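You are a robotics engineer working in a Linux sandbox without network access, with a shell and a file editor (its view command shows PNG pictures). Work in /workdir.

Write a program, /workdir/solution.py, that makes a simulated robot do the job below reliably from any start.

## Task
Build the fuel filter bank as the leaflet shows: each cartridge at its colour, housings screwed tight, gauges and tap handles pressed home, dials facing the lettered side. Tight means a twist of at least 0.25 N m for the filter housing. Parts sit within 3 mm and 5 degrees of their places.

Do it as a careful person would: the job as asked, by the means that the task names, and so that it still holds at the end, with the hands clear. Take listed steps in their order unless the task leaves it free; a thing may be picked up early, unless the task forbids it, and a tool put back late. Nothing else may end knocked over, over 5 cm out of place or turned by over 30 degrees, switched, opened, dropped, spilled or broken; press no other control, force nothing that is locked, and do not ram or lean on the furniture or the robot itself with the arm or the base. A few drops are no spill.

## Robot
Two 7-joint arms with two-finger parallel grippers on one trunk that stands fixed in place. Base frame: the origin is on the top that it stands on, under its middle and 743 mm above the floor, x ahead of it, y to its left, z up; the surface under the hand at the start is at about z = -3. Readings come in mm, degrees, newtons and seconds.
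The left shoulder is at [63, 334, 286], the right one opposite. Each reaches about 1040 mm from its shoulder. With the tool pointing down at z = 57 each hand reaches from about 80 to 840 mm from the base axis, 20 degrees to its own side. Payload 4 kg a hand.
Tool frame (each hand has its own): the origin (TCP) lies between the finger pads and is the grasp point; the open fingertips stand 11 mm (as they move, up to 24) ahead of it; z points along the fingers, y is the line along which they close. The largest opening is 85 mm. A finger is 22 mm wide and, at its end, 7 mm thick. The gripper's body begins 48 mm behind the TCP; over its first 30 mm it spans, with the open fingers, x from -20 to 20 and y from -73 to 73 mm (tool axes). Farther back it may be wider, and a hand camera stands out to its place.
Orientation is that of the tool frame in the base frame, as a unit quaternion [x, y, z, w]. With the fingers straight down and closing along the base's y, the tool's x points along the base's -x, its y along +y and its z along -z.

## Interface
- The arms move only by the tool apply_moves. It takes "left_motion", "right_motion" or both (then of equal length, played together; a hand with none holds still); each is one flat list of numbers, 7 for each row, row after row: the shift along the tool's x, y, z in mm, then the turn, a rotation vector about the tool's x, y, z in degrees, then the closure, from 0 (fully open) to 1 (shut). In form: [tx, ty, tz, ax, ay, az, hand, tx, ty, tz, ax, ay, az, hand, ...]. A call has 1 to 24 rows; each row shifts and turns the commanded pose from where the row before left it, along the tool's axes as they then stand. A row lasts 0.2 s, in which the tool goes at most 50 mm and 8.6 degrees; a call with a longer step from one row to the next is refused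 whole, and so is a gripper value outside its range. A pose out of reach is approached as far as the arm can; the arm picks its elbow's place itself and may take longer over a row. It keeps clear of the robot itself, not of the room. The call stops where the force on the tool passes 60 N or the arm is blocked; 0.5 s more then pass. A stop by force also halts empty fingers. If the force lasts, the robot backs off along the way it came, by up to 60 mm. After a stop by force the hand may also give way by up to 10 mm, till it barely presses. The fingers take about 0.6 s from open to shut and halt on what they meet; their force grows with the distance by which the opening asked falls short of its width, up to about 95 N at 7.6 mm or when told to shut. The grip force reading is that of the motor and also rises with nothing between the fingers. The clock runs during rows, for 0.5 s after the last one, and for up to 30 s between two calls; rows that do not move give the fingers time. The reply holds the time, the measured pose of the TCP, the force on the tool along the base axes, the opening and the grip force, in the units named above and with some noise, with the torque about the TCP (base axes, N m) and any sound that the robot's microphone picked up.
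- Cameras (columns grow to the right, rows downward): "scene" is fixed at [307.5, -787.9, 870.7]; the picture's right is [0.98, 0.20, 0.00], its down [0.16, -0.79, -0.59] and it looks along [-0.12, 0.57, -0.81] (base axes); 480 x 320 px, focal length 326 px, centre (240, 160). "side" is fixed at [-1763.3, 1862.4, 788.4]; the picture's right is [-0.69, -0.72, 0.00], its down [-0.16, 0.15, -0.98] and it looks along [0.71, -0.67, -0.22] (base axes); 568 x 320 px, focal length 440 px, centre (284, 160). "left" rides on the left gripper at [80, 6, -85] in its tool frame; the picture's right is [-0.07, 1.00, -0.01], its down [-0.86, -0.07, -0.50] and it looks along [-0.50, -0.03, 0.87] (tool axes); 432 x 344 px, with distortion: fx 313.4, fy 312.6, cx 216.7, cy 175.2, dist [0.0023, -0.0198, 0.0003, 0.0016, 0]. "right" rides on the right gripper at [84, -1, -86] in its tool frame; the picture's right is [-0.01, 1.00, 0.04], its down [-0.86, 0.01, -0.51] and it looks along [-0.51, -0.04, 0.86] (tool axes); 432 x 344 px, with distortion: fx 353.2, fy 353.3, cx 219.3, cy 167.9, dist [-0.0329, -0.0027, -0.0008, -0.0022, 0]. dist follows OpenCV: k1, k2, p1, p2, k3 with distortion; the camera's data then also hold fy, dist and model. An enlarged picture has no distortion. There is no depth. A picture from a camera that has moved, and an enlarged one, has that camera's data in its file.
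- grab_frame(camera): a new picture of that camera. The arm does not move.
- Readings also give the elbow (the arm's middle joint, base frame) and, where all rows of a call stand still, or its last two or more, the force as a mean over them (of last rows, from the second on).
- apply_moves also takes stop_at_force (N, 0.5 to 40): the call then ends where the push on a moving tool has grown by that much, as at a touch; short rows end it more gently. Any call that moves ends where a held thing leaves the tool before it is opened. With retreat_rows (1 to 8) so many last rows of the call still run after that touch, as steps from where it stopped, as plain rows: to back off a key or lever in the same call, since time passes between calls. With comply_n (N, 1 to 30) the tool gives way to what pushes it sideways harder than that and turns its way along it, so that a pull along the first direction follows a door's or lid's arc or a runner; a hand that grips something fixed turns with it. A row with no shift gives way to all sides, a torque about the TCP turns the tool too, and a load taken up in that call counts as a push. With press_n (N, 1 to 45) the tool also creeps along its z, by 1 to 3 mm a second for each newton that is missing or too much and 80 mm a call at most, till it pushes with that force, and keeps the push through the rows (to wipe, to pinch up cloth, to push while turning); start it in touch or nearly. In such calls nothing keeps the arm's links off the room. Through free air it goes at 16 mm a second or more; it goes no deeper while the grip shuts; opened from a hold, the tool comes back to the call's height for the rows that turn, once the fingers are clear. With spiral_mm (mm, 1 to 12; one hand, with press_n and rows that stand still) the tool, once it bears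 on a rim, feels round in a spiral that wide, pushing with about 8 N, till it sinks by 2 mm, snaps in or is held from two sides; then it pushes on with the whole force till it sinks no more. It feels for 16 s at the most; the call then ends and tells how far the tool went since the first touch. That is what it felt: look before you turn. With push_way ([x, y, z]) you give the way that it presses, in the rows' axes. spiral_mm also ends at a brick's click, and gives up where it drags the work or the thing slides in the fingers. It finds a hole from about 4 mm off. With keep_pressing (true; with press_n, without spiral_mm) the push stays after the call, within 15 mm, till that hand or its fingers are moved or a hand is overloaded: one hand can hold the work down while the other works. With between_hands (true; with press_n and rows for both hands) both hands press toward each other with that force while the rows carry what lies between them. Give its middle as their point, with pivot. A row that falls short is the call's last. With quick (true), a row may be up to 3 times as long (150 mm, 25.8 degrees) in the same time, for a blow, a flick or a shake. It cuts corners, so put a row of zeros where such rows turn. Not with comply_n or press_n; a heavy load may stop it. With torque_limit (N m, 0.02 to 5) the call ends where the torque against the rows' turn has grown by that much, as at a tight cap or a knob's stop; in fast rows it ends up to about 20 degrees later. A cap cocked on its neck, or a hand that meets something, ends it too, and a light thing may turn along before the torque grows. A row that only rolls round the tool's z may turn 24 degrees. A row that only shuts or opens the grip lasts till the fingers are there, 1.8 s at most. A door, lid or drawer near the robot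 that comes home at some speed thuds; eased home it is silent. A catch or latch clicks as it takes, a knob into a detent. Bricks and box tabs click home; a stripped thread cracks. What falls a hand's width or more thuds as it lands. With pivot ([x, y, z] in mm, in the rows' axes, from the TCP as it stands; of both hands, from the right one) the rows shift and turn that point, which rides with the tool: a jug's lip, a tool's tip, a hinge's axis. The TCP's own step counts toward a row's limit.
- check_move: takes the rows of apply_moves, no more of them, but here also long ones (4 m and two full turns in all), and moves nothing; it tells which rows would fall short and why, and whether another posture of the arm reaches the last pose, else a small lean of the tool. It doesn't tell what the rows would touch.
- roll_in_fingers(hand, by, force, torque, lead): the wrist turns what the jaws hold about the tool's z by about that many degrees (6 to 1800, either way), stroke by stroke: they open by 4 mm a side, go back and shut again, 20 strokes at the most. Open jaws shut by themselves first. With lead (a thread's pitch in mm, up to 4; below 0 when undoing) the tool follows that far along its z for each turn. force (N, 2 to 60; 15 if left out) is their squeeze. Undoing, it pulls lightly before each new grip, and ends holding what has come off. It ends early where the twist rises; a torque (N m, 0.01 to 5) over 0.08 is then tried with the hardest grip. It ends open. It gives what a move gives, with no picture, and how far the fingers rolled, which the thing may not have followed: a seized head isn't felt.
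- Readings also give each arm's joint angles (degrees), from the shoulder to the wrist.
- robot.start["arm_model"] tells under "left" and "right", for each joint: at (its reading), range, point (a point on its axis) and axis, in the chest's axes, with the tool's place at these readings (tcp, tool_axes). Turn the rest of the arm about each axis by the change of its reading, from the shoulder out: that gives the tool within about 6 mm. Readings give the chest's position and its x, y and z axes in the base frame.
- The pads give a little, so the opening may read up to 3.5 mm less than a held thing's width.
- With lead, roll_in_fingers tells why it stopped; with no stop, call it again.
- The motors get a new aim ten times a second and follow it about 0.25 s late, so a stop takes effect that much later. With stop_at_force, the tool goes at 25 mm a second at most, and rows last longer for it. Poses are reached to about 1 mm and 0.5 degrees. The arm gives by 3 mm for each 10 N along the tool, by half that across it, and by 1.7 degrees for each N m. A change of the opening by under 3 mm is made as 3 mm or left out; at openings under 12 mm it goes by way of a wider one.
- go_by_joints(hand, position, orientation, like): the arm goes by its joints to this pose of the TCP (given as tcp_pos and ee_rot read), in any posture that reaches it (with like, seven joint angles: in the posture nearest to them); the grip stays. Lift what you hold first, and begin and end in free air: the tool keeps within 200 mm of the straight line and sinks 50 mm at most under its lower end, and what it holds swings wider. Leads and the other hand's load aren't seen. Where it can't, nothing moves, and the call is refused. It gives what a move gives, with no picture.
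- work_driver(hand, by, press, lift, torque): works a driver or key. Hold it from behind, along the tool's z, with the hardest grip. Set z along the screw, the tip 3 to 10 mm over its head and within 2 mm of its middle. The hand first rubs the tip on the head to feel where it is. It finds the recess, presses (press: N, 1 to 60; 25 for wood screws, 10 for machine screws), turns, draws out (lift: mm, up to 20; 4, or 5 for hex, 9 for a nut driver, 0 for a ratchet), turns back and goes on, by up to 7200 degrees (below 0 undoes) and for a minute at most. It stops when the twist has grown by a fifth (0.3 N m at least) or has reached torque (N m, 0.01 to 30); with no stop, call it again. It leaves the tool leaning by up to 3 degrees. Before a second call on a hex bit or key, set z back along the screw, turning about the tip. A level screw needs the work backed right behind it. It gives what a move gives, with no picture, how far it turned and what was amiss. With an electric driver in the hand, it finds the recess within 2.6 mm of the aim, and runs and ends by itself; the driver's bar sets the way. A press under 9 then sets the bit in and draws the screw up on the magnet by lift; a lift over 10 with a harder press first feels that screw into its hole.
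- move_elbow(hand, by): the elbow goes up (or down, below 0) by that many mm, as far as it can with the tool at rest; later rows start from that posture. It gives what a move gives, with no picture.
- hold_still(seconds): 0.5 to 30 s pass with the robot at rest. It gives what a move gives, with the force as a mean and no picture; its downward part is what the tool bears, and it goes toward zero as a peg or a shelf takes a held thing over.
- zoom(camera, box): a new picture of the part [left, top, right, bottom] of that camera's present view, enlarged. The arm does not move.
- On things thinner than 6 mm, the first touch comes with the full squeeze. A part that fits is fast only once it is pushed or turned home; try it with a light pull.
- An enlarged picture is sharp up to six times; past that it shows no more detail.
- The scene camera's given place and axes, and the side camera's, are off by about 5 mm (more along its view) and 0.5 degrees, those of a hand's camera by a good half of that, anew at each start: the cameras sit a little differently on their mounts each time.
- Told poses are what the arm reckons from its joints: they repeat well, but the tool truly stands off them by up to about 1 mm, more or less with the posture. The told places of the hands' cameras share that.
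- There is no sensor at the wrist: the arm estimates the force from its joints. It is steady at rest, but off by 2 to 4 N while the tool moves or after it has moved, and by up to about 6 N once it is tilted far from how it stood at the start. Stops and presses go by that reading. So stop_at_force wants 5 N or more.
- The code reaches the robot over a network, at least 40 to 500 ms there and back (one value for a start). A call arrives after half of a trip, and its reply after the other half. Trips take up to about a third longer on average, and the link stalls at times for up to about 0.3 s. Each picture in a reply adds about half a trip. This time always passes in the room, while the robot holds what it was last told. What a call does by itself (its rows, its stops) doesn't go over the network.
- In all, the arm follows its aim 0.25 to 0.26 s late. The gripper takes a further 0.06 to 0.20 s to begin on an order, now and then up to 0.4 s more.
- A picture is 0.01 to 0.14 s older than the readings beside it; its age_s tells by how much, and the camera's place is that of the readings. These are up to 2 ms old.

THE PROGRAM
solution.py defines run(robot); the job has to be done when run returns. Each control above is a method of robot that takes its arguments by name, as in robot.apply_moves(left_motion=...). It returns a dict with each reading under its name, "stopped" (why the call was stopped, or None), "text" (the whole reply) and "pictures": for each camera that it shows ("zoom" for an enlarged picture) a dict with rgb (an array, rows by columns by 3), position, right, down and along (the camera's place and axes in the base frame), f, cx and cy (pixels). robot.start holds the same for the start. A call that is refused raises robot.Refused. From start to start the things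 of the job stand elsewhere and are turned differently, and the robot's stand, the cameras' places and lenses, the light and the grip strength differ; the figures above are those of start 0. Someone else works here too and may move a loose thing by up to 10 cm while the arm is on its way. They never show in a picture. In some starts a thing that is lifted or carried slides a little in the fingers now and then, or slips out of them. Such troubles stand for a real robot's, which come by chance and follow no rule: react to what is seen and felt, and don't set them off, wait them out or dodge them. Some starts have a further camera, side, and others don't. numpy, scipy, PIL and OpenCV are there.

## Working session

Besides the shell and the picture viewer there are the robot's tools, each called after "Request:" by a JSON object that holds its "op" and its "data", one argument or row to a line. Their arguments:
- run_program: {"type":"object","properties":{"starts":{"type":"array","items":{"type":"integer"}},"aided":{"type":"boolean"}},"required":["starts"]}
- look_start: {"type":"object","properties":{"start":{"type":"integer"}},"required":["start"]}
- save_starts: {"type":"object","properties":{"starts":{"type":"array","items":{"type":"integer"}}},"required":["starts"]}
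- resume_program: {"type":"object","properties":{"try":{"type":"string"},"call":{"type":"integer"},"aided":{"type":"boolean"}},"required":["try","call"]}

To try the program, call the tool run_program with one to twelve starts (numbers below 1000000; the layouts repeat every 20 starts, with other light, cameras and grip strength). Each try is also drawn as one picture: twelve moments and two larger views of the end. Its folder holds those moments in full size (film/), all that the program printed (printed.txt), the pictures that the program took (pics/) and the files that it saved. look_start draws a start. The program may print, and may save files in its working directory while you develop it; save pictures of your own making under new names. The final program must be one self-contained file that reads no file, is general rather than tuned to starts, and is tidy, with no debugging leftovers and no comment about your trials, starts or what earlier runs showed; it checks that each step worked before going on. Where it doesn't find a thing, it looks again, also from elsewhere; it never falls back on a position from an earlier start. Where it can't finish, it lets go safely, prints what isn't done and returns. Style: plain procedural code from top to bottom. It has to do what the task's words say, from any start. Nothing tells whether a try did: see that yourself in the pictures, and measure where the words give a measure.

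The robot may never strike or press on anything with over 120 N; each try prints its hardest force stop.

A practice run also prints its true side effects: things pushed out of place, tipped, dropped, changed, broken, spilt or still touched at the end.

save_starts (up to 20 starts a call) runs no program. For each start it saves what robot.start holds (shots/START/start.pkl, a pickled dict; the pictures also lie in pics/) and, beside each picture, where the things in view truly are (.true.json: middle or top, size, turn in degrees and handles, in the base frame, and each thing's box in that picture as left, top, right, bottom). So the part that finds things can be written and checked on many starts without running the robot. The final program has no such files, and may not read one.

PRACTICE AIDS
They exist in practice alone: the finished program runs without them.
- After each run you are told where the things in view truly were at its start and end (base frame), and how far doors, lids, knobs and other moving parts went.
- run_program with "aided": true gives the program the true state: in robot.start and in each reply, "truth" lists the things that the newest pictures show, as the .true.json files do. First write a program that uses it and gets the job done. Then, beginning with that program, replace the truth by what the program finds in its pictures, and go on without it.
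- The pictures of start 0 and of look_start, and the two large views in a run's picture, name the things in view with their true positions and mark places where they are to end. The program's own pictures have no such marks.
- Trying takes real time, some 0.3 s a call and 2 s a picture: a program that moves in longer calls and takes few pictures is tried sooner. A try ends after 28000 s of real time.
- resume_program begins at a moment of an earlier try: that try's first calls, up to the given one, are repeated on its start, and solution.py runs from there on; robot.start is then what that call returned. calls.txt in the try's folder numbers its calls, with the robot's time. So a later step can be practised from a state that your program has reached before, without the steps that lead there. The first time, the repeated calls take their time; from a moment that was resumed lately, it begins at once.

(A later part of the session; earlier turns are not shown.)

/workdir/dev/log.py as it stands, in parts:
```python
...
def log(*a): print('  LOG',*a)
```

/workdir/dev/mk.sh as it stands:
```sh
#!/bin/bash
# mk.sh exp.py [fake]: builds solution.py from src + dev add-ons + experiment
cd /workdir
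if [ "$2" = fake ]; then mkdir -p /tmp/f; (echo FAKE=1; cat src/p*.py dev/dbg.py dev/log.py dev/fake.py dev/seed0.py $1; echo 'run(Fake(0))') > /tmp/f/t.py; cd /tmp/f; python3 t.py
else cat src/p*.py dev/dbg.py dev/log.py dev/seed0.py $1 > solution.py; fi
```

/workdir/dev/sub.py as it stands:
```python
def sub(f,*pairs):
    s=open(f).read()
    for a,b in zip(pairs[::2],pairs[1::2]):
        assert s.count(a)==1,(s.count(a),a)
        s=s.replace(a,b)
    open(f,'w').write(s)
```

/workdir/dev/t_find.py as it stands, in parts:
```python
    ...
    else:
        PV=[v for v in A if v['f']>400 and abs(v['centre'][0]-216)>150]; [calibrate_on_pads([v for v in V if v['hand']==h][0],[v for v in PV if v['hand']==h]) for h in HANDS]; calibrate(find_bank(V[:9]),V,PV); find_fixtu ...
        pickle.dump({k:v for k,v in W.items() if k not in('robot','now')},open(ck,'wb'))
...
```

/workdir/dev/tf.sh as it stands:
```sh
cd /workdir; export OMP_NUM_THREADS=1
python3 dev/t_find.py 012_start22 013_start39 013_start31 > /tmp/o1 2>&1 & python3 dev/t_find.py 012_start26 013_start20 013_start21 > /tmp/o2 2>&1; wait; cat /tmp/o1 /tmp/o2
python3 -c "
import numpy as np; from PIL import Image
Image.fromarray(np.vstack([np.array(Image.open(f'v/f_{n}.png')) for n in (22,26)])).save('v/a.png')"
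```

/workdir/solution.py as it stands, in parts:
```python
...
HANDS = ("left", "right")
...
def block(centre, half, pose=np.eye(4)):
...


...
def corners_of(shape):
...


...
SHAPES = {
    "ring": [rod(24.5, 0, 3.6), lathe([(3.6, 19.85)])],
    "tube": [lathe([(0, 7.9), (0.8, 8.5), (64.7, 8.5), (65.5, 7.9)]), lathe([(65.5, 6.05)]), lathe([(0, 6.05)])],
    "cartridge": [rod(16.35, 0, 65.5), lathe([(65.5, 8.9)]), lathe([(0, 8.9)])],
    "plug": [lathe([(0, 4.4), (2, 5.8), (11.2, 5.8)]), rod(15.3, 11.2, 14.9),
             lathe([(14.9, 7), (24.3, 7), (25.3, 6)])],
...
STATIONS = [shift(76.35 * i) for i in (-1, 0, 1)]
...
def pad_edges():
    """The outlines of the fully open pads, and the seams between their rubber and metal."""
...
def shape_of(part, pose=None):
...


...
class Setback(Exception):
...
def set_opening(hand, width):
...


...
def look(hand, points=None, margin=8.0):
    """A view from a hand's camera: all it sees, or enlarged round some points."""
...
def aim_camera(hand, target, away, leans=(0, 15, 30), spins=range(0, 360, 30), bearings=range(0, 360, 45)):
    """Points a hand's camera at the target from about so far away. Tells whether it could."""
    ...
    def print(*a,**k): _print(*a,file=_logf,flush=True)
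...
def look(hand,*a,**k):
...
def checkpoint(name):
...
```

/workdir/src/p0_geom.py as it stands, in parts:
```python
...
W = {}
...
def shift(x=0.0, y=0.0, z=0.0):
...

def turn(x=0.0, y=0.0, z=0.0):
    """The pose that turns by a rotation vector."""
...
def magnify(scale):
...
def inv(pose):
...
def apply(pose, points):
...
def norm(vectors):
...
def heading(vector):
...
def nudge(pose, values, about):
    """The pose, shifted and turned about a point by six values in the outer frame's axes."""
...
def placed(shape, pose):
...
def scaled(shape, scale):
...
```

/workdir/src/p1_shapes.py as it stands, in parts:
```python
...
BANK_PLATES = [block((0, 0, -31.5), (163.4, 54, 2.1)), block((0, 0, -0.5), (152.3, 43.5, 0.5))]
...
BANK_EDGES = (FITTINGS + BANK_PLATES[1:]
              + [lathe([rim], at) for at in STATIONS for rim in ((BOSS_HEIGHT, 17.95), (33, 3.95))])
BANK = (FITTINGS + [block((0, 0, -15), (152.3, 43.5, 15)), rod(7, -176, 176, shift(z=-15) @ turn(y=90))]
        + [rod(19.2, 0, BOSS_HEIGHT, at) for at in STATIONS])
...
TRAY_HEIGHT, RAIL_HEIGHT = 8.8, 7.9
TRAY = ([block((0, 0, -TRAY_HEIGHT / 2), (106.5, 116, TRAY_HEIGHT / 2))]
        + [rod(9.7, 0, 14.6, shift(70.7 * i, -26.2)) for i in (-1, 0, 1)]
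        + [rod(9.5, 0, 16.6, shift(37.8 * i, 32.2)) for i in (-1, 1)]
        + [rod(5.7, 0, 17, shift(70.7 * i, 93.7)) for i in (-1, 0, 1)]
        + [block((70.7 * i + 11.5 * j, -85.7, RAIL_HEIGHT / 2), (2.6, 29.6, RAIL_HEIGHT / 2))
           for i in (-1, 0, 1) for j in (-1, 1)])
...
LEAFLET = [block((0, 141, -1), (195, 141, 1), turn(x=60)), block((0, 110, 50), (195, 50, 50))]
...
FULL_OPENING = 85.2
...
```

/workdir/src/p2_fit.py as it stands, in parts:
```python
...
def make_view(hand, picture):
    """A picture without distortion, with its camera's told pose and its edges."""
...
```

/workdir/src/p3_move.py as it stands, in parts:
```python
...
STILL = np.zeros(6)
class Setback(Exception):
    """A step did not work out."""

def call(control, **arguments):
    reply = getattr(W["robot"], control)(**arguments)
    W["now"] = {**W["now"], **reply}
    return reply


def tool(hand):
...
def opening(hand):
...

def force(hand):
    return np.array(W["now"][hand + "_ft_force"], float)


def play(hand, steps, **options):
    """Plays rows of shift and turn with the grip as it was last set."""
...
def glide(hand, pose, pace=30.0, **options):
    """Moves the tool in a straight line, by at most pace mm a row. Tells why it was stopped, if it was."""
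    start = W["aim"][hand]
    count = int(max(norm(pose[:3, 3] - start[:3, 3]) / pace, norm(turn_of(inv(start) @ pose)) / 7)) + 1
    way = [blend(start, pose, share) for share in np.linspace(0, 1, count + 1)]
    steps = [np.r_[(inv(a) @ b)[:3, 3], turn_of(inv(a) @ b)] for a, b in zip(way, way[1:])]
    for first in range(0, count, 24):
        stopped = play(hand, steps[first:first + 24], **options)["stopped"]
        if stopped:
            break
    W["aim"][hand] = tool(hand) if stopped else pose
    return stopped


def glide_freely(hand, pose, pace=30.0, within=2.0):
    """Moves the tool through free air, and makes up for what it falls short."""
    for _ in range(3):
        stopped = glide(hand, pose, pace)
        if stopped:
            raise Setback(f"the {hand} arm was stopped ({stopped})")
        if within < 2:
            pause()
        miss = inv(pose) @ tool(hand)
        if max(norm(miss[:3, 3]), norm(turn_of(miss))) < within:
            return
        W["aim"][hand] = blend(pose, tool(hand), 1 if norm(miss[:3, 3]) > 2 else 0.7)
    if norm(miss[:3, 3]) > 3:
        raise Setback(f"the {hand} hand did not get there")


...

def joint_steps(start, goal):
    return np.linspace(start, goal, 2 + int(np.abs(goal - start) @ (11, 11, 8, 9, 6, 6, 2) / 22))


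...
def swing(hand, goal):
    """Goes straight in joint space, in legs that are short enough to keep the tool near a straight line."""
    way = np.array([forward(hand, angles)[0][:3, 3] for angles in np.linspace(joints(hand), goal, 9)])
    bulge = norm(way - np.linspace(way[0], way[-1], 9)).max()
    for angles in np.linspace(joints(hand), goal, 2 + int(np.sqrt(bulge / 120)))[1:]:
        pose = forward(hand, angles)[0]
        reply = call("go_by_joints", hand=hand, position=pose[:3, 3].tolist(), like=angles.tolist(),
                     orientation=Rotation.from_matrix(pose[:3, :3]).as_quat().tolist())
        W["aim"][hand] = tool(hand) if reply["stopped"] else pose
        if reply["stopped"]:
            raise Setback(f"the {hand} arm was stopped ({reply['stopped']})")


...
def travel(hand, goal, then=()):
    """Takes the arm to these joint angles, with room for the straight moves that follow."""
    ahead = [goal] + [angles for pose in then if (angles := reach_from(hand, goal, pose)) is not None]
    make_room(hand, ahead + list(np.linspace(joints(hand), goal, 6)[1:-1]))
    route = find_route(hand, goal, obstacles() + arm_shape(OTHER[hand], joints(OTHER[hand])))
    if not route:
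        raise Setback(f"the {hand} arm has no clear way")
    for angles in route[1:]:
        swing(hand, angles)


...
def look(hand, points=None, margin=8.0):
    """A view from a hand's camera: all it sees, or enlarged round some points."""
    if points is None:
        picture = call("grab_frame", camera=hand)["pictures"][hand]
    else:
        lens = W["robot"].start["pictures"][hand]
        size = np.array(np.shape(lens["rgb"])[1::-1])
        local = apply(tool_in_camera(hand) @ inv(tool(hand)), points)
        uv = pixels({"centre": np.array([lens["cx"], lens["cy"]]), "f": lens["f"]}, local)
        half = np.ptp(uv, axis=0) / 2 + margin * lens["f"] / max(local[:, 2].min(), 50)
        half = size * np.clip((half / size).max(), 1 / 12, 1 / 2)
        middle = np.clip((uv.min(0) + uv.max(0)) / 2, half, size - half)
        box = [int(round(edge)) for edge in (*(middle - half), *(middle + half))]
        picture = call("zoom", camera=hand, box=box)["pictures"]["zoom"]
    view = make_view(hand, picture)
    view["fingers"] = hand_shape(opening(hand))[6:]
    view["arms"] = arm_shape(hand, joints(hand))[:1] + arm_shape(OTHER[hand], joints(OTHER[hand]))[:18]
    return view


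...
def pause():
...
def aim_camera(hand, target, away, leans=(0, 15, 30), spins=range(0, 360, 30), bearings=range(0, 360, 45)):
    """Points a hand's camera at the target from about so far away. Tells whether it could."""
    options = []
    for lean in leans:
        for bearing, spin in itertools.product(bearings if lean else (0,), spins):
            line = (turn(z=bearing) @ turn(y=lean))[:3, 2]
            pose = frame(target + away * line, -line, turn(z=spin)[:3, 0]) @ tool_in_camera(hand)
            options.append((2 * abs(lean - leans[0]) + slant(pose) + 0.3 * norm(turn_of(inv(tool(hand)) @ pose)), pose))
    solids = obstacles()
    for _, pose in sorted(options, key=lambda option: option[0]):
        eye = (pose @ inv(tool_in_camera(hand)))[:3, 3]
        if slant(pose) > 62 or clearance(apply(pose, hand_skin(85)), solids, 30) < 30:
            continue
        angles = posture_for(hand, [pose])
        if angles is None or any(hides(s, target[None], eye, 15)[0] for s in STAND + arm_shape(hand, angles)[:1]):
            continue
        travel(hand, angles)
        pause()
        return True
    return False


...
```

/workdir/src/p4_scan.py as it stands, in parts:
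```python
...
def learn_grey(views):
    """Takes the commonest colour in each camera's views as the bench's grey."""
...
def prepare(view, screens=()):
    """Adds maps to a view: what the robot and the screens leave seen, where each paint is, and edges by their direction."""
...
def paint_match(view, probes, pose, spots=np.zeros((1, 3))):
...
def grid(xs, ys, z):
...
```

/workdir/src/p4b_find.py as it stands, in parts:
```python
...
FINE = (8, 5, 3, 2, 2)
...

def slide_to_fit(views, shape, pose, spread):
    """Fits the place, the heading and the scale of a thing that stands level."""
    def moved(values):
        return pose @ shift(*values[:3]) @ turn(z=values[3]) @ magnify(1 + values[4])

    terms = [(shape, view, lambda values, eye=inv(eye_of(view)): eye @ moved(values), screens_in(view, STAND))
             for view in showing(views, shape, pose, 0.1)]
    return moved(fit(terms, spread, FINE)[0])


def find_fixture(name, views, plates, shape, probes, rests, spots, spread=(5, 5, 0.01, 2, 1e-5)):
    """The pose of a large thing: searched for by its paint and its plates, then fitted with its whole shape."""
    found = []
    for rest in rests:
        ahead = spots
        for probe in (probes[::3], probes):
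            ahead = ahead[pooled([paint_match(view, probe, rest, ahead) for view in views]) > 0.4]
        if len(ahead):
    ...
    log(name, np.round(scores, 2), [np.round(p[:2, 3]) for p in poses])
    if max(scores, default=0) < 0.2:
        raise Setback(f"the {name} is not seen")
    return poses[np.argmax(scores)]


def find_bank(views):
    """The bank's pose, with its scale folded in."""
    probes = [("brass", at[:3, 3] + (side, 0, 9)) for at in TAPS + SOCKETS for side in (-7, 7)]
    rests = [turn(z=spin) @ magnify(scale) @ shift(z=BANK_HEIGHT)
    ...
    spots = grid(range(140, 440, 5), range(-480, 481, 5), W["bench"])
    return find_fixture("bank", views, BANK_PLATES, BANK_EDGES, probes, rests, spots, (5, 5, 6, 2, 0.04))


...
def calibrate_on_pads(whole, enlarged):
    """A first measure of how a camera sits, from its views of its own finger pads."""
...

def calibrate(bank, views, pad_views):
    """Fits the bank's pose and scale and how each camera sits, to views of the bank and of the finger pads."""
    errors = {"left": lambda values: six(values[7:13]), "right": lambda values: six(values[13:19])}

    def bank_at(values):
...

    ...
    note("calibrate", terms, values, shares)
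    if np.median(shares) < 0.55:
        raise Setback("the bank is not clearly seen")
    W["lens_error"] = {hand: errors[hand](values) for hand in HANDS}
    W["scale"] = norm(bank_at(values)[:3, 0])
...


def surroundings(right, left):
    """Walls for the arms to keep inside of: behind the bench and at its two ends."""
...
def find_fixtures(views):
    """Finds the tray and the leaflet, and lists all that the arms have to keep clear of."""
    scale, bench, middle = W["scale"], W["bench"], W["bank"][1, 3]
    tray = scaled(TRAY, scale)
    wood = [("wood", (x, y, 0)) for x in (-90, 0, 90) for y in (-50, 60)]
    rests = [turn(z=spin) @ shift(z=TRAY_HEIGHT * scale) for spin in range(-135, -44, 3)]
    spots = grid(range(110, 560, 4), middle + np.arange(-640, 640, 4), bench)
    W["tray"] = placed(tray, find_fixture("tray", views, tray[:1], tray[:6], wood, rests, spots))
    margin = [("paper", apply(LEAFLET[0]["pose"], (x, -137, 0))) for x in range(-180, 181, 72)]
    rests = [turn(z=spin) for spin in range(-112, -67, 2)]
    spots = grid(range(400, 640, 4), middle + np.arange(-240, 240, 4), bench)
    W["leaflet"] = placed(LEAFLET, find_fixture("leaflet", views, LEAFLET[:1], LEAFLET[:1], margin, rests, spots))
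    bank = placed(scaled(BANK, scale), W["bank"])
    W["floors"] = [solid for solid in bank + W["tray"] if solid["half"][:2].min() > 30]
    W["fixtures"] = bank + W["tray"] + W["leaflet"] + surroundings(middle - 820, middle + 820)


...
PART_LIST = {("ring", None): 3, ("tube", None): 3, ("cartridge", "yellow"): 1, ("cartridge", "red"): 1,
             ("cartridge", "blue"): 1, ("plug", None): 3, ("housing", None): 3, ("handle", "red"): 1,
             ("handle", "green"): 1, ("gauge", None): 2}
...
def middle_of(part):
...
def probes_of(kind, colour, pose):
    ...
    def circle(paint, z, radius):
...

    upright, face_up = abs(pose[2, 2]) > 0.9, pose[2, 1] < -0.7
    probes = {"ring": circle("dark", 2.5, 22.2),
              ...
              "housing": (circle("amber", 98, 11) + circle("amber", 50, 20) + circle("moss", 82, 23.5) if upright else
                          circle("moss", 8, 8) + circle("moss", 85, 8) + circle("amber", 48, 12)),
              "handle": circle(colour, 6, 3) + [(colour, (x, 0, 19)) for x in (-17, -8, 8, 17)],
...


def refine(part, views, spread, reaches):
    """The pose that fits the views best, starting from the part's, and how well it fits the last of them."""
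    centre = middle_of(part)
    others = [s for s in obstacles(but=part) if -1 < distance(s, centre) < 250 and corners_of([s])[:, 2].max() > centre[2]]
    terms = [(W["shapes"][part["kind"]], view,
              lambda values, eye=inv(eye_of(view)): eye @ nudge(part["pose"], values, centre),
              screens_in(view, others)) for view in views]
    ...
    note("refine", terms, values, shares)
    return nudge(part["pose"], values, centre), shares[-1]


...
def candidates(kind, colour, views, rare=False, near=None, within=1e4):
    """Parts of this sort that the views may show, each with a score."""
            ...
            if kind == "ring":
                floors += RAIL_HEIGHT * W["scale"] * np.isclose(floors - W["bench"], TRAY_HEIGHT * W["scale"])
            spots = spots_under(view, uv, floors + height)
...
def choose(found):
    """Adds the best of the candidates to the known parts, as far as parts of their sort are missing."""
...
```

```bash
cd /workdir && sed -n '1,30p;104,121p;139,146p;170,200p' runs/010_start0/log.txt | sed -e 's/ M\[[^]]*\]//' | cut -c1-260
```

```text
PART ring left 21.34962269167763 {'width': 7.0, 'open': 13.0, 'tilt': 0, 'spin': 195, 'top': True} 0.491654189
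   #1 t5.8 go_by r  p[61.6, -525.9, 399.9] F[0.0, 0.9, 1.0] w85.2 g0.0  
   #2 t18.3 go_by l  p[200.7, -309.3, 99.7] F[1.0, 1.2, -0.6] w85.2 g0.1  
   #3 t19.4 hold_ l {'seconds': 0.5} p[200.8, -309.3, 99.8] F[1.0, 1.2, -0.6] w85.2 g0.0  
  FIT refine [ 0.07 -0.47 -0.02  0.02 -0.02 -0.  ] [0.97]
   #5 t21.0 apply l  p[200.7, -309.3, 99.7] F[1.1, 1.1, -0.5] w12.8 g0.2  
   #6 t21.9 apply l  p[200.9, -310.3, 64.6] F[0.5, 2.0, -0.8] w12.8 g0.1  
   #7 t22.9 apply l  p[200.5, -309.8, 39.0] F[1.3, 1.4, 0.6] w12.8 g0.1  
   #8 t24.0 hold_ l {'seconds': 0.5} p[200.8, -309.9, 39.4] F[1.4, 1.4, 0.7] w12.8 g0.0  
   #9 t24.9 apply l  p[200.7, -310.0, 39.3] F[1.3, 1.3, 0.7] w7.2 g88.6  
   #10 t26.6 apply l  p[200.8, -309.7, 140.3] F[0.0, -0.4, -0.2] w7.2 g88.7  
   #11 t30.6 go_by l  p[262.7, 55.4, 152.4] F[2.6, 1.0, 1.7] w7.2 g88.2  
   #12 t31.6 apply l  p[263.6, 55.5, 100.5] F[0.8, -0.3, -1.7] w7.2 g88.5  
   #13 t32.6 hold_ l {'seconds': 0.5} p[263.5, 55.6, 101.0] F[0.8, -0.4, -1.9] w7.2 g88.5  
  FIT in hand [-0.98 -0.2   0.72 -0.08  0.92  0.16] [0.72]
  FIT seat [ 0.18 -0.24  0.14] [0.82]
goal [264.57  55.07  56.85] mouth 33.0
CHECKPOINT ring call 14
   #15 t33.9 apply l  p[264.6, 55.1, 84.5] F[1.1, 1.3, 1.3] w7.2 g88.0  
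   #16 t35.0 hold_ l {'seconds': 0.5} p[264.7, 55.0, 84.8] F[1.0, 1.3, 1.4] w7.2 g88.3  
left [ 0.13 -0.07 27.95]
   #17 t35.9 apply l  p[264.8, 55.0, 84.8] F[0.6, 0.9, 0.8] w12.8 g0.0  
   #18 t36.9 apply l  p[266.0, 54.7, 135.3] F[2.0, 0.2, -0.8] w12.8 g0.7  
   #19 t38.4 apply l  p[266.1, 54.7, 134.8] F[1.6, -0.2, -0.8] w85.2 g0.1  
   #20 t39.5 hold_ l {'seconds': 0.5} p[266.1, 54.7, 134.8] F[1.5, -0.1, -0.8] w85.2 g0.1  
  FIT refine [ 0.14 -0.03 -0.61  0.06  0.22 -0.14] [0.87]
  TRUE seal ring [265.0, 34.0, 33.0] [-75.8    0.04   1.8 ] 61.0 0 [31.0, 35.0]
  TRUE seal ring [207.0, -399.0, 16.0] [350.25 -96.59 -15.2 ] 102.0 0 [14.0, 18.0]
  TRUE seal ring [202.0, -475.0, 16.0] [ 425.49 -108.39  -15.2 ] 94.0 0 [14.0, 18.0]
CHECKPOINT ring_done call 22
  FIT seat [ 0.37 -0.06 -0.02] [0.84]
goal [265.56  34.6  113.34] mouth 18.9
CHECKPOINT tube call 80
   #81 t123.1 apply r  p[265.3, 34.6, 135.2] F[-0.7, 0.5, 0.2] w16.8 g17.0  
   #82 t124.2 hold_ r {'seconds': 0.5} p[265.2, 34.6, 135.7] F[-0.7, 0.5, 0.3] w16.8 g16.8  
   #83 t126.3 apply r {'stop_at_force': 8} p[266.0, 34.8, 126.2] F[-0.7, 1.3, 0.2] w16.8 g16.0  
   #84 t128.4 apply r {'stop_at_force': 8} p[265.7, 35.0, 113.1] F[0.6, -0.1, 3.7] w16.8 g25.5  
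left [ 0.14  0.4  -0.24]
  FIT in hand [-0.2  -0.07 -0.04 -0.26  0.09 -0.  ] [0.88]
   #86 t129.8 apply r  p[265.4, 34.9, 111.5] F[0.0, -0.1, 0.7] w28.8 g0.2  
   #87 t130.9 apply r  p[265.5, 35.4, 162.0] F[-1.5, -0.1, -0.7] w28.8 g0.0  
   #88 t132.1 apply r  p[265.5, 35.5, 161.8] F[-1.5, -0.1, -0.5] w85.2 g0.0  
   #89 t133.1 hold_ r {'seconds': 0.5} p[265.5, 35.5, 161.8] F[-1.5, -0.1, -0.6] w85.2 g0.1  
  FIT refine [ 0.06  0.47 -0.9   0.04 -0.34 -0.01] [0.97]
  TRUE core tube [265.0, 35.0, 78.0] [-76.79   0.13  46.8 ] -164.0 0 [46.0, 111.0]
  TRUE core tube [395.0, -404.0, 39.0] [372.1  90.2   7.8] 105.0 0 [7.0, 72.0]
  TRUE core tube [371.0, -479.0, 39.0] [444.65  59.56   7.8 ] -7.0 0 [7.0, 72.0]
CHECKPOINT tube_done call 91
goal [265.57  34.7  114.72] mouth 65.5
CHECKPOINT cartridge call 106
   #107 t158.1 apply l  p[265.1, 34.6, 182.8] F[-0.3, 0.4, -0.6] w31.9 g15.2  
   #108 t159.1 hold_ l {'seconds': 0.5} p[265.2, 34.5, 183.3] F[-0.3, 0.5, -0.6] w31.9 g15.1  
   #109 t161.3 apply l {'stop_at_force': 8} p[265.4, 34.9, 174.2] F[-0.5, 0.2, 0.2] w31.9 g15.1  
   #110 t166.1 apply l {'stop_at_force': 8} p[266.2, 34.7, 115.1] F[-0.9, 1.9, 5.0] w31.9 g15.5  
left [0.63 0.   0.38]
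  FIT in hand [-0.5   0.21  0.61  0.23  0.18  0.  ] [0.89]
  FIT seat [-0.04 -0.04 -0.07] [0.83]
goal [264.37  34.47 139.68] mouth 11.200000000000003
CHECKPOINT plug call 130
   #131 t187.5 apply l  p[264.0, 34.4, 154.0] F[0.8, 1.7, -0.3] w13.7 g29.9  
   #132 t188.5 hold_ l {'seconds': 0.5} p[264.0, 34.5, 154.2] F[0.8, 1.7, -0.4] w13.7 g29.5  
   #133 t190.7 apply l {'stop_at_force': 8} p[264.7, 34.3, 148.1] F[-0.1, 1.9, 7.2] w13.7 g29.8  
   #134 t192.4 apply l {'stop_at_force': 8} p[264.9, 34.0, 144.7] F[0.1, 0.2, -0.6] w13.7 g30.1 STOP stopped in row 3 (left hand): the force on the tool changed by as much as was asked; the commanded pose now lies on the row's line, as far along as the tool go
left [ 0.53 -0.47  5.02]
   #135 t194.0 apply l {'press_n': 25} p[265.4, 33.3, 142.2] F[-0.7, 3.9, 24.7] w13.7 g29.4  
left [ 1.03 -1.17  2.52]
   #136 t195.6 apply l {'press_n': 45} p[265.8, 32.2, 138.4] F[-3.6, 8.6, 45.1] w13.7 g30.4  
left [ 1.43 -2.27 -1.28]
  FIT in hand [-0.14  0.02 -1.9   0.03  0.55  0.  ] [0.83]
   #138 t197.7 apply l  p[265.6, 32.8, 138.7] F[0.0, 0.9, -1.1] w26.4 g0.0  
   #139 t198.7 apply l  p[263.6, 35.6, 169.2] F[1.2, 0.1, 0.6] w26.4 g0.0  
   #140 t199.4 apply l  p[265.8, 33.2, 188.8] F[0.6, -1.1, -1.0] w26.4 g0.0  
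   #141 t200.8 apply l  p[265.9, 33.1, 188.7] F[0.5, -1.0, -1.0] w85.2 g0.0  
   #142 t201.8 hold_ l {'seconds': 0.5} p[265.9, 33.2, 188.7] F[0.5, -1.0, -1.0] w85.2 g0.1  
  FIT refine [ 0.08 -0.67 -0.06 -0.4  -0.94  0.12] [0.81]
  TRUE end plug [265.0, 34.0, 113.0] [-75.8    0.04  81.8 ] -9.0 1 [100.0, 126.0]
  TRUE end plug [475.0, -514.0, 10.0] [488.84 160.   -21.2 ] 169.0 0 [-3.0, 23.0]
  TRUE end plug [360.0, -161.0, 10.0] [126.94  77.15 -21.2 ] -41.0 0 [-3.0, 23.0]
   #145 t203.5 apply l  p[265.9, 33.2, 188.7] F[0.6, -1.0, -0.9] w0.0 g67.7  
   #146 t204.5 apply l  p[264.9, 34.2, 164.1] F[-0.3, -0.1, 1.3] w0.0 g68.0  
   #147 t205.6 hold_ l {'seconds': 0.5} p[265.0, 34.2, 165.3] F[0.2, 0.9, 0.4] w0.0 g67.3  
   #148 t208.7 apply l {'stop_at_force': 8} p[266.3, 33.1, 149.4] F[0.5, -1.3, 1.0] w0.0 g67.4 STOP stopped in row 12 (left hand): the force on the tool changed by as much as was asked; the commanded pose now lies on the row's line, as far along as the tool go
top [ 1.39 -1.45  0.12]
   #149 t210.8 apply l {'press_n': 45} p[267.2, 30.8, 148.7] F[-3.8, 5.6, 44.5] w0.0 g84.5  
top [ 2.29 -3.75 -0.58]
   #150 t211.8 apply l  p[263.6, 37.5, 169.3] F[1.0, 0.9, -0.4] w0.0 g67.5  
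   #151 t212.5 apply l  p[264.3, 33.8, 189.5] F[-0.1, 0.5, -1.6] w0.0 g67.8  
```

```bash
cd /workdir && git init -q 2>/dev/null; cp -r src /tmp/src_bak && mv src/p4_scan.py src/p4a_scan.py && cat > /tmp/e.py <<'E'
exec(open('dev/sub.py').read())
sub('src/p3_move.py',
'''def call(control, **arguments):
    reply = getattr(W["robot"], control)(**arguments)
''','''def require(condition, trouble):
    if not condition:
        raise Setback(trouble)


def call(control, **arguments):
    try:
        reply = getattr(W["robot"], control)(**arguments)
    except W["robot"].Refused as refusal:
        raise Setback(f"{control} was refused ({refusal})") from None
''',
'''def force(hand):
    return np.array(W["now"][hand + "_ft_force"], float)
''','''def is_holding(hand):
    """Whether something keeps the fingers wider than they were told to be."""
    return opening(hand) > FULL_OPENING * (1 - W["closure"][hand]) + 0.7
''',
'''        if stopped:
            raise Setback(f"the {hand} arm was stopped ({stopped})")
        if within''','''        require(not stopped, f"the {hand} arm was stopped ({stopped})")
        if within''',
'''    if norm(miss[:3, 3]) > 3:
        raise Setback(f"the {hand} hand did not get there")
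''','''    require(norm(miss[:3, 3]) < 3, f"the {hand} hand did not get there")
''',
'''def joint_steps(''','''def feel_to(hand, pose, pace=5.0):
    """Moves the tool slowly, till it is there or touches something. Tells whether it touched."""
    return bool(glide(hand, pose, pace, stop_at_force=8))


def press(hand, newtons, **options):
    """Pushes straight down. The arm's aim then lies below the tool by as much as the arm gives."""
    play(hand, [STILL] * 6, press_n=newtons, push_way=(-tool(hand)[2, :3]).tolist(), **options)
    W["aim"][hand] = shift(z=tool(hand)[2, 3] - 0.4 * newtons - W["aim"][hand][2, 3]) @ W["aim"][hand]


def joint_steps(''',
'''        if reply["stopped"]:
            raise Setback(f"the {hand} arm was stopped ({reply['stopped']})")
''','''        require(not reply["stopped"], f"the {hand} arm was stopped ({reply['stopped']})")
''',
'''straight moves that follow."""''','''straight moves that follow. Tells whether it could."""''',
'''    if not route:
        raise Setback(f"the {hand} arm has no clear way")
    for angles in route[1:]:
        swing(hand, angles)
''','''    for angles in (route or [])[1:]:
        swing(hand, angles)
    return bool(route)
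''',
'''    view = make_view(hand, picture)
''','''    view = make_view(hand, picture)
    W["mounts"][hand].append(inv(view["told"]) @ tool(hand))
''',
'''        travel(hand, angles)
        pause()
        return True
''','''        if travel(hand, angles):
            pause()
            return True
''')
sub('src/p4b_find.py',
'''spread=(5, 5, 0.01, 2, 1e-5)):
    """The pose of a large thing: searched for by its paint and its plates, then fitted with its whole shape."""''',
'''spread):
    """The pose and scale of a large thing: searched for by its paint and its plates, then fitted with its shape."""''',
'''    if max(scores, default=0) < 0.2:
        raise Setback(f"the {name} is not seen")
    return poses[np.argmax(scores)]
''','''    require(max(scores, default=0) > 0.25, f"the {name} is not seen")
    pose = slide_to_fit(views, shape, poses[np.argmax(scores)], spread)
    scale = norm(pose[:3, 0])
    log(name, "scale", scale, pose[:3, 3], heading(pose[:3, 0]))
    return pose @ magnify(1 / scale), scale
''',
'''    """The bank's pose, with its scale folded in."""
''','',
'''    return find_fixture("bank", views, BANK_PLATES, BANK_EDGES, probes, rests, spots, (5, 5, 6, 2, 0.04))''',
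'''    W["bank"], W["scale"] = find_fixture("bank", views, BANK_PLATES, BANK_EDGES, probes, rests, spots, (5, 5, 6, 2, 0.04))''',
'def calibrate(bank, views, pad_views):','def calibrate(views, pad_views):',
'''    errors = {"left": lambda''','''    bank = W["bank"] @ magnify(W["scale"])
    errors = {"left": lambda''',
'''    if np.median(shares) < 0.55:
        raise Setback("the bank is not clearly seen")
''','''    require(np.median(shares) > 0.55, "the bank is not clearly seen")
''',
'''def refine(part, views, spread, reaches):
    """The pose that fits the views best, starting from the part's, and how well it fits the last of them."""
    centre = middle_of(part)''','''def refine(part, views, spread, reaches, start=None):
    """The pose near the part's, or near start, that fits the views best, and how well it fits the last of them."""
    start, centre = part["pose"] if start is None else start, middle_of(part)''',
'eye @ nudge(part["pose"], values, centre),','eye @ nudge(start, values, centre),',
'return nudge(part["pose"], values, centre), shares[-1]','return nudge(start, values, centre), shares[-1]',
'''* np.isclose(floors - W["bench"], TRAY_HEIGHT * W["scale"])''','''* (np.abs(floors - W["bench"] - TRAY_HEIGHT * W["scale"]) < 2)''',
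'''circle("moss", 8, 8) + circle("moss", 85, 8) + circle("amber", 48, 12)),''',
'''along_top("moss", (3, 12, 82, 88)) + along_top("amber", (20, 50, 95))),''',
'''    upright, face_up =''','''    def along_top(paint, heights):
        return [(paint, apply(shift(z=z) @ turn(z=spin), 23 * pose[2, :3])) for z in heights for spin in (-25, 25)]

    upright, face_up =''')
f='src/p4b_find.py'; s=open(f).read()
a=s.index('    tray = scaled(TRAY, scale)'); b=s.index('    bank = placed(scaled(BANK, scale)')
s=s[:a]+'''    wood = [("wood", (x, y, 0)) for x in (-90, 0, 90) for y in (-50, 60)]
    rests = [turn(z=spin) @ magnify(scale) @ shift(z=TRAY_HEIGHT) for spin in range(-135, -44, 3)]
    spots = grid(range(110, 560, 4), middle + np.arange(-640, 640, 4), bench)
    pose, size = find_fixture("tray", views, TRAY[:1], TRAY[:6], wood, rests, spots, (5, 5, 0.01, 2, 0.01))
    W["tray"] = placed(scaled(TRAY, size), pose)
    margin = [("paper", apply(LEAFLET[0]["pose"], (x, -137, 0))) for x in range(-180, 181, 72)]
    rests = [turn(z=spin) @ magnify(size) for spin in range(-112, -67, 2) for size in (0.94, 1, 1.06, 1.12)]
    spots = grid(range(400, 640, 4), middle + np.arange(-240, 240, 5), bench)
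    pose, size = find_fixture("leaflet", views, LEAFLET[:1], LEAFLET[:1], margin, rests, spots, (5, 5, 0.01, 2, 0.03))
    W["leaflet"] = placed(scaled(LEAFLET, size), pose)
'''+s[b:]
open(f,'w').write(s)
sub('dev/t_find.py',"calibrate(find_bank(V[:9]),V,PV)","find_bank(V[:9]); calibrate(V,PV)")
E
python3 /tmp/e.py; rm /tmp/fx_*; V=1 bash dev/tf.sh | sed 's/array//g' | grep -v -E "pads|bank \[|tray \["
```

```text
  LOG bank scale 1.1493012010184251 [ 292.51 -208.49   30.61] -83.59590231761344
  LOG tray scale 1.1495001792370425 [ 426.04 -578.7     1.75] -77.10659216531656
  LOG leaflet [0.42 0.36 0.34 0.4  0.33 0.39] [([ 542., -115.]), ([ 626., -104.]), ([626., -90.]), ([ 542., -119.]), ([618., -89.]), ([625., -90.])]
  LOG leaflet scale 0.9940536400870177 [ 541.75 -114.81   -8.36] -81.05126681498534
012_start22 25s 30s leaf [ 611.82 -103.78] 18
   car.93/0/1 car.91/0/0 car.90/0/0 gau.73/90/1 gau.72/89/99 han.86/90/99 han.77/90/99 hou.65/90/1 hou.63/90/1 hou.45/0/1 plu.78/0/1 plu.69/0/0 rin.88/0/0 rin.87/0/1 rin.84/0/1 tub.65/0/1 tub.62/0/1 tub.47/0/99
   rest han.62/179/99 han.59/0/99 han.58/179/99 rin.56/3/10 han.54/1/99 rin.50/0/99 han.45/89/99 hou.43/87/6 rin.43/0/15 rin.43/0/99 tub.42/0/2 gau.41/89/99
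  LOG bank scale 1.0464073687978863 [246.84 357.31  29.5 ] -86.43538726476037
  LOG tray scale 1.041367584212028 [327.54  51.3    4.33] -86.82243281577095
  LOG leaflet [0.81 0.77 0.77 0.79 0.59 0.78] [([485., 425.]), ([486., 434.]), ([486., 431.]), ([485., 391.]), ([490., 421.]), ([485., 392.])]
  LOG leaflet scale 1.1101254759974877 [485.34 425.04  -4.87] -92.32493884303781
013_start39 50s 49s leaf [564.5  421.82] 19
   car.94/0/2 car.89/0/2 car.89/0/2 gau.66/90/99 gau.63/90/1 han.79/89/99 han.74/89/99 hou.71/90/2 hou.67/90/1 hou.64/90/2 plu.85/0/2 plu.84/0/1 plu.80/0/2 rin.85/0/1 rin.84/0/1 rin.82/0/1 tub.64/0/1 tub.59/0/1 tub.57/0/1
   rest han.63/179/99 han.60/1/99 han.55/179/99 han.53/0/99 rin.46/0/99 hou.40/90/2 han.38/0/99 hou.37/90/4 car.36/0/99 han.36/0/99 gau.36/89/23 gau.35/90/99
  LOG bank scale 1.0551538872837687 [ 262.18 -340.27   29.75] -88.86883659264163
  LOG tray scale 1.057904829184015 [ 215.42 -682.89    2.98] -65.02744991483685
  LOG leaflet [0.5  0.51 0.58 0.55 0.58 0.6 ] [([ 466., -367.]), ([ 469., -374.]), ([ 467., -372.]), ([ 466., -372.]), ([ 469., -395.]), ([ 469., -395.])]
  LOG leaflet scale 0.9515067413019755 [ 469.12 -395.31   -6.32] -85.11193656078368
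013_start31 53s 47s leaf [ 536.78 -389.53] 19
   car.93/0/1 car.92/0/1 car.88/0/1 gau.71/90/0 gau.71/90/53 han.82/89/99 han.65/89/99 hou.69/90/1 hou.60/89/1 hou.56/90/1 plu.81/0/1 plu.77/0/1 plu.75/0/1 rin.84/0/0 rin.83/0/1 rin.81/0/1 tub.57/0/1 tub.54/0/1 tub.54/0/1
   rest han.63/0/99 han.55/179/99 gau.55/90/8 rin.54/0/99 han.51/0/99 rin.46/0/99 han.43/0/99 han.42/179/99 hou.40/90/4 han.39/0/99 han.35/0/99 hou.34/90/3
  LOG bank scale 1.0533719013414715 [288.95 305.82  29.31] -93.62163632069617
  LOG tray scale 1.0573946460148778 [220.01 -71.32   2.98] -58.48290109518944
  LOG leaflet [0.6  0.6  0.57 0.28 0.56 0.44] [([557., 318.]), ([557., 318.]), ([556., 292.]), ([567., 328.]), ([556., 294.]), ([568., 343.])]
  LOG leaflet scale 1.069398709955591 [557.26 318.03  -6.3 ] -93.47776783467361
012_start26 23s 22s leaf [633.43 313.4 ] 19
   car.92/0/1 car.89/0/1 car.81/0/1 gau.63/89/3 gau.63/89/99 han.83/90/99 han.69/90/99 hou.69/90/1 hou.67/90/2 hou.61/89/2 plu.80/0/1 plu.78/0/1 plu.69/0/1 rin.84/0/2 rin.84/0/2 rin.81/0/2 tub.69/0/2 tub.69/0/2 tub.59/0/2
   rest han.67/0/99 han.63/2/99 han.57/179/99 han.53/179/99 han.46/0/99 rin.42/4/99 hou.41/90/3 hou.40/84/6 hou.38/86/8 rin.37/0/99 gau.36/89/16 gau.36/89/24
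  LOG bank scale 0.9997207135383737 [272.28 -41.34  31.26] -85.01131136740612
  LOG tray scale 0.9988775179711046 [ 287.37 -400.54    6.68] -89.17758083398425
  LOG leaflet [0.78 0.69 0.67 0.71 0.52 0.53] [([527., -57.]), ([526., -44.]), ([530., -57.]), ([526., -43.]), ([532., -58.]), ([530., -48.])]
  LOG leaflet scale 1.006024749481048 [527.12 -56.64  -2.13] -83.98330550195904
013_start20 43s 42s leaf [598.52 -49.11] 19
   car.95/0/1 car.91/0/1 car.87/0/1 gau.77/90/99 gau.68/90/1 han.83/90/99 han.71/89/99 hou.64/90/1 hou.63/90/1 hou.52/0/1 plu.87/0/1 plu.77/0/1 plu.76/0/1 rin.83/0/1 rin.83/0/1 rin.83/0/1 tub.64/0/1 tub.62/0/1 tub.60/0/1
   rest han.72/0/99 han.68/179/99 han.61/0/99 han.53/0/99 han.47/0/99 rin.44/0/99 rin.43/0/99 rin.39/0/99 gau.39/89/99 hou.38/89/4 han.36/0/99 gau.36/89/99
  LOG bank scale 1.0448221604327435 [ 288.13 -115.75   28.94] -95.36746686920591
  LOG tray scale 1.0457398158017086 [ 318.6  -487.27    2.83] -101.05183843446707
  LOG leaflet [0.45 0.52 0.61 0.68 0.52 0.54] [([ 541., -219.]), ([ 541., -229.]), ([ 536., -245.]), ([ 536., -241.]), ([ 536., -223.]), ([ 536., -219.])]
  LOG leaflet scale 0.9399611810125003 [ 536.19 -241.51   -6.37] -88.81493975464642
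013_start21 40s 48s leaf [ 603.26 -240.13] 19
   car.93/0/0 car.93/0/1 car.92/0/1 gau.73/90/72 gau.57/90/6 han.78/89/99 han.59/90/99 hou.59/90/1 hou.57/89/1 hou.54/90/1 plu.85/0/1 plu.83/0/1 plu.77/0/1 rin.87/0/1 rin.86/0/1 rin.86/0/0 tub.57/0/2 tub.54/0/0 tub.45/0/1
   rest han.75/2/99 han.63/179/99 rin.60/0/99 rin.48/0/99 gau.45/89/99 han.45/175/99 car.41/0/99 han.41/0/99 han.40/0/99 gau.39/90/99 gau.38/89/99 gau.38/90/99
```

```bash
cd /workdir && cat > src/p4c_survey.py <<'E'


# ---------------------------------------------------------------- looking the bench over

# Till the bench has been looked over, the arms stay above all that may stand on it.
UNSEEN = [block((500, 0, 60), (400, 1000, 70)), block((750, 0, 130), (250, 1000, 140))]

# For each sweep over the bench: the rows that the cameras aim at, and from how far.
SWEEPS = [((490, 330, 170), 440), ((560, 410, 260, 120), 380), ((650, 450, 290, 40), 480)]


def view_of(target, away, hands=None, points=None, **angles):
    """A list with one view of the target, from the first free hand that gets there; empty if none does."""
    for hand in hands or (HANDS if target[1] >= 0 else HANDS[::-1]):
        if not W["held"][hand] and aim_camera(hand, np.array(target, float), away, **angles):
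            return [look(hand, points)]
    return []


def sweep(xs, ys, away):
    return [view for y in ys for x in xs for view in view_of((x, y, W["bench"]), away)]


def look_at_pads(hand):
    return [look(hand, apply(tool(hand), corners_of([pad])), 5) for pad in pad_edges()[::2]]


def read_labels():
    """The colours of the labels under the three stations, from IN to OUT."""
    pose = W["bank"] @ magnify(W["scale"])
    patch = [(x, -43.5, z) for x in range(-27, 28, 3) for z in range(-24, -10, 3)]
    seen = dict.fromkeys(itertools.product(range(3), ("yellow", "red", "blue")), 0.0)
    for bearing in (180, 140, 220):
        for view in view_of(apply(pose, (0, -43.5, -17)), 380, points=corners_of(placed(BANK, pose)),
                            leans=(30, 22), bearings=(bearing, bearing - 20, bearing + 20)):
            prepare(view)
            for station, colour in seen:
                match = paint_match(view, [(colour, point) for point in patch], pose @ STATIONS[station])[0][0]
                seen[station, colour] = max(seen[station, colour], match)
        orders = sorted((sum(seen[label] for label in enumerate(order)), order)
                        for order in itertools.permutations(("yellow", "red", "blue")))
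        log("labels", orders[-2:])
        if orders[-1][0] > orders[-2][0] + 0.3:
            return orders[-1][1]
    raise Setback("the bank's labels cannot be read")


def survey_fixtures(views, xs, away):
    """Finds the bank and what stands round it, and measures the cameras. Adds the views that it takes to the list."""
    views += sweep(xs, (-260, 260, 0), away)
    learn_grey(views)
    find_bank([prepare(view) for view in views])
    middle = W["bank"][1, 3]
    W["fixtures"] = UNSEEN + surroundings(middle - 820, middle + 820)
    for side in (-1, 1):
        end = side * middle + 520
        views += sweep(xs, side * np.linspace(260, end, 1 + max(0, int(np.ceil((end - 290) / 260))))[1:], away)
    pad_views = []
    for hand, spin in itertools.product(HANDS, (90, 270)):
        views += view_of(W["bank"][:3, 3], away - 90, [hand], spins=(spin - 30, spin, spin + 30))
        pad_views += look_at_pads(hand)
    learn_grey(views)
    calibrate([prepare(view) for view in views], pad_views)
    find_fixtures(views)
    W["labels"] = read_labels()


def survey():
    """Finds the bank, the tray, the leaflet and the parts."""
    for hand in HANDS:
        set_opening(hand, FULL_OPENING)
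        calibrate_on_pads(look(hand), look_at_pads(hand))
    W["fixtures"] = UNSEEN + surroundings(min(-520, tool("right")[1, 3] - 130), max(520, tool("left")[1, 3] + 130))
    views = []
    for xs, away in SWEEPS:
        try:
            survey_fixtures(views, xs, away)
            break
        except Setback as trouble:
            print(f"Looking again: {trouble}.")
    else:
        raise Setback("the bank, the tray and the leaflet were not all found")
    middle = W["bank"][1, 3]
    W["fixtures"] = (placed(scaled(BANK, W["scale"]), W["bank"]) + W["tray"] + W["leaflet"]
                     + surroundings(middle - 820, middle + 820))
    take_stock([prepare(view, W["leaflet"]) for view in views], rare=False)
    search()


def inspect(part, hand):
    """Corrects a loose part's pose from where this hand's camera stands. Tells whether the part is there."""
    views = [look(hand, corners_of(shape_of(part)))]
    return True


def take_stock(views, rare, near=None, within=1e4):
    choose([part for sort in missing_sorts() for part in candidates(*sort, views, rare, near, within)])


def missing_sorts():
    return [sort for sort, count in PART_LIST.items()
            if sum((part["kind"], part["colour"]) == sort for part in W["parts"]) < count]


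def search(near=None):
    pass


def begin(robot):
    W.update(robot=robot, now=robot.start, bench=-3.0, scale=1.0, shapes=SHAPES, parts=[], fixtures=[], grey={},
             held=dict.fromkeys(HANDS), closure=dict.fromkeys(HANDS),
             lens_error=dict.fromkeys(HANDS, np.eye(4)), mounts={hand: [] for hand in HANDS})
    W["aim"] = {hand: tool(hand) for hand in HANDS}
E
python3 - <<'E'
exec(open('/workdir/dev/sub.py').read())
sub('/workdir/src/p4b_find.py','''    W["fixtures"] = bank + W["tray"] + W["leaflet"] + surroundings(middle - 820, middle + 820)
''','','''"""Finds the tray and the leaflet, and lists all that the arms have to keep clear of."""''','''"""Finds the tray and the leaflet, and lists the flat tops on which parts may lie."""''')
E
cat > dev/e6.py <<'E'
def run(robot):
    pickle.dump({k:v for k,v in robot.start.items()},open('start.pkl','wb'))
    begin(robot); survey(); checkpoint('survey')
    print('PARTS',len(W['parts']),missing_sorts())
    for p in sorted(W['parts'],key=lambda p:p['score'])[:4]:
        v=view_of(middle_of(p),300,points=corners_of(shape_of(p)),leans=(25,15,35))
        print('ZOOM',p['kind'],round(p['score'],2),middle_of(p),v and v[0]['n'])
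        if v: refine(p,v,(3,3,1,2,2,4),(20,12)+FINE)
E
bash dev/mk.sh dev/e6.py; python3 -c "import ast;ast.parse(open('solution.py').read())"; ls shots shots/1 2>/dev/null | head -40
```

```text
shots:
0
1
10
11
12
13
14
15
16
17
18
19
2
3
4
5
6
7
8
9

shots/1:
pics
start.pkl
```

Request:
{"op": "run_program", "data": {
  "starts": [22,23]
}}

```text
start 22: the program ran to its end; ended at 252 s after 104 calls; force stops 0; side effects: none; picture: runs/014_start22/film.png
truly, at the start (base frame, mm): seal ring middle [320.0, -525.0, 13.0], turned 121.0 degrees; core tube middle [526.0, -464.0, 40.0], turned -120.0 degrees; coarse cartridge middle [278.0, 127.0, 29.0], turned -11.0 degrees; end plug middle [569.0, -506.0, 6.0], turned 107.0 degrees; seal ring middle [330.0, -599.0, 13.0], turned -83.0 degrees; core tube middle [517.0, -544.0, 40.0], turned 97.0 degrees; medium cartridge middle [333.0, 196.0, 29.0], turned -174.0 degrees; end plug middle [212.0, -385.0, 6.0], turned 48.0 degrees; seal ring middle [353.0, -681.0, 13.0], turned -73.0 degrees; core tube middle [525.0, -641.0, 40.0], turned 155.0 degrees; fine cartridge middle [236.0, 54.0, 29.0], turned -56.0 degrees; end plug middle [349.0, -399.0, 13.0], turned 112.0 degrees; filter housing middle [233.0, 312.0, 19.0], turned 2.0 degrees; filter housing middle [397.0, 132.0, 49.0], turned -87.0 degrees; filter housing middle [404.0, 16.0, 19.0], turned -42.0 degrees; pressure gauge middle [455.0, -417.0, 3.0], turned -48.0 degrees
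truly, at the end (base frame, mm): seal ring middle [320.0, -525.0, 13.0], turned 121.0 degrees; core tube middle [526.0, -464.0, 40.0], turned -120.0 degrees; coarse cartridge middle [278.0, 127.0, 29.0], turned -11.0 degrees; end plug middle [569.0, -506.0, 6.0], turned 107.0 degrees; seal ring middle [330.0, -599.0, 13.0], turned -83.0 degrees; core tube middle [517.0, -544.0, 40.0], turned 97.0 degrees; medium cartridge middle [333.0, 196.0, 29.0], turned -174.0 degrees; end plug middle [212.0, -385.0, 6.0], turned 48.0 degrees; seal ring middle [353.0, -681.0, 13.0], turned -73.0 degrees; core tube middle [525.0, -641.0, 40.0], turned 155.0 degrees; fine cartridge middle [236.0, 54.0, 29.0], turned -56.0 degrees; end plug middle [349.0, -399.0, 13.0], turned 112.0 degrees; filter housing middle [233.0, 312.0, 19.0], turned 2.0 degrees; filter housing middle [397.0, 132.0, 49.0], turned -87.0 degrees; filter housing middle [404.0, 16.0, 19.0], turned -42.0 degrees; pressure gauge middle [455.0, -417.0, 3.0], turned -48.0 degrees

start 23: the program crashed; ended at 87 s after 27 calls; force stops 0; side effects: none; picture: runs/014_start23/film.png
truly, at the start (base frame, mm): seal ring middle [236.0, -324.0, 11.0], turned -81.0 degrees; core tube middle [399.0, -303.0, 34.0], turned 139.0 degrees; coarse cartridge middle [390.0, 392.0, 25.0], turned 29.0 degrees; end plug middle [132.0, -145.0, 5.0], turned 83.0 degrees; seal ring middle [252.0, -391.0, 11.0], turned -57.0 degrees; core tube middle [407.0, -348.0, 34.0], turned -94.0 degrees; medium cartridge middle [173.0, 311.0, 25.0], turned -95.0 degrees; end plug middle [398.0, -76.0, 5.0], turned 147.0 degrees; seal ring middle [256.0, -458.0, 11.0], turned 115.0 degrees; core tube middle [428.0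, -450.0, 34.0], turned -172.0 degrees; fine cartridge middle [208.0, 201.0, 25.0], turned -21.0 degrees; end plug middle [225.0, -241.0, 5.0], turned -130.0 degrees; filter housing middle [276.0, 453.0, 16.0], turned -6.0 degrees; filter housing middle [406.0, 310.0, 16.0], turned -25.0 degrees; filter housing middle [474.0, 167.0, 16.0], turned 101.0 degrees; pressure gauge middle [337.0, -394.0, 11.0], turned 176.0 degrees
truly, at the end (base frame, mm): seal ring middle [236.0, -324.0, 11.0], turned -81.0 degrees; core tube middle [399.0, -303.0, 34.0], turned 139.0 degrees; coarse cartridge middle [390.0, 392.0, 25.0], turned 29.0 degrees; end plug middle [132.0, -145.0, 5.0], turned 83.0 degrees; seal ring middle [252.0, -391.0, 11.0], turned -57.0 degrees; core tube middle [407.0, -348.0, 34.0], turned -94.0 degrees; medium cartridge middle [173.0, 311.0, 25.0], turned -95.0 degrees; end plug middle [398.0, -76.0, 5.0], turned 147.0 degrees; seal ring middle [256.0, -458.0, 11.0], turned 115.0 degrees; core tube middle [428.0, -450.0, 34.0], turned -172.0 degrees; fine cartridge middle [208.0, 201.0, 25.0], turned -21.0 degrees; end plug middle [225.0, -241.0, 5.0], turned -130.0 degrees; filter housing middle [276.0, 453.0, 16.0], turned -6.0 degrees; filter housing middle [406.0, 310.0, 16.0], turned -25.0 degrees; filter housing middle [474.0, 167.0, 16.0], turned 101.0 degrees; pressure gauge middle [337.0, -394.0, 11.0], turned 176.0 degrees
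Traceback (most recent call last):
  File "solution.py", line 1635, in run
    begin(robot); survey(); checkpoint('survey')
                  ~~~~~~^^
  File "solution.py", line 1203, in survey
    raise Setback("the bank, the tray and the leaflet were not all found")
<run_path>.Setback: the bank, the tray and the leaflet were not all found
```

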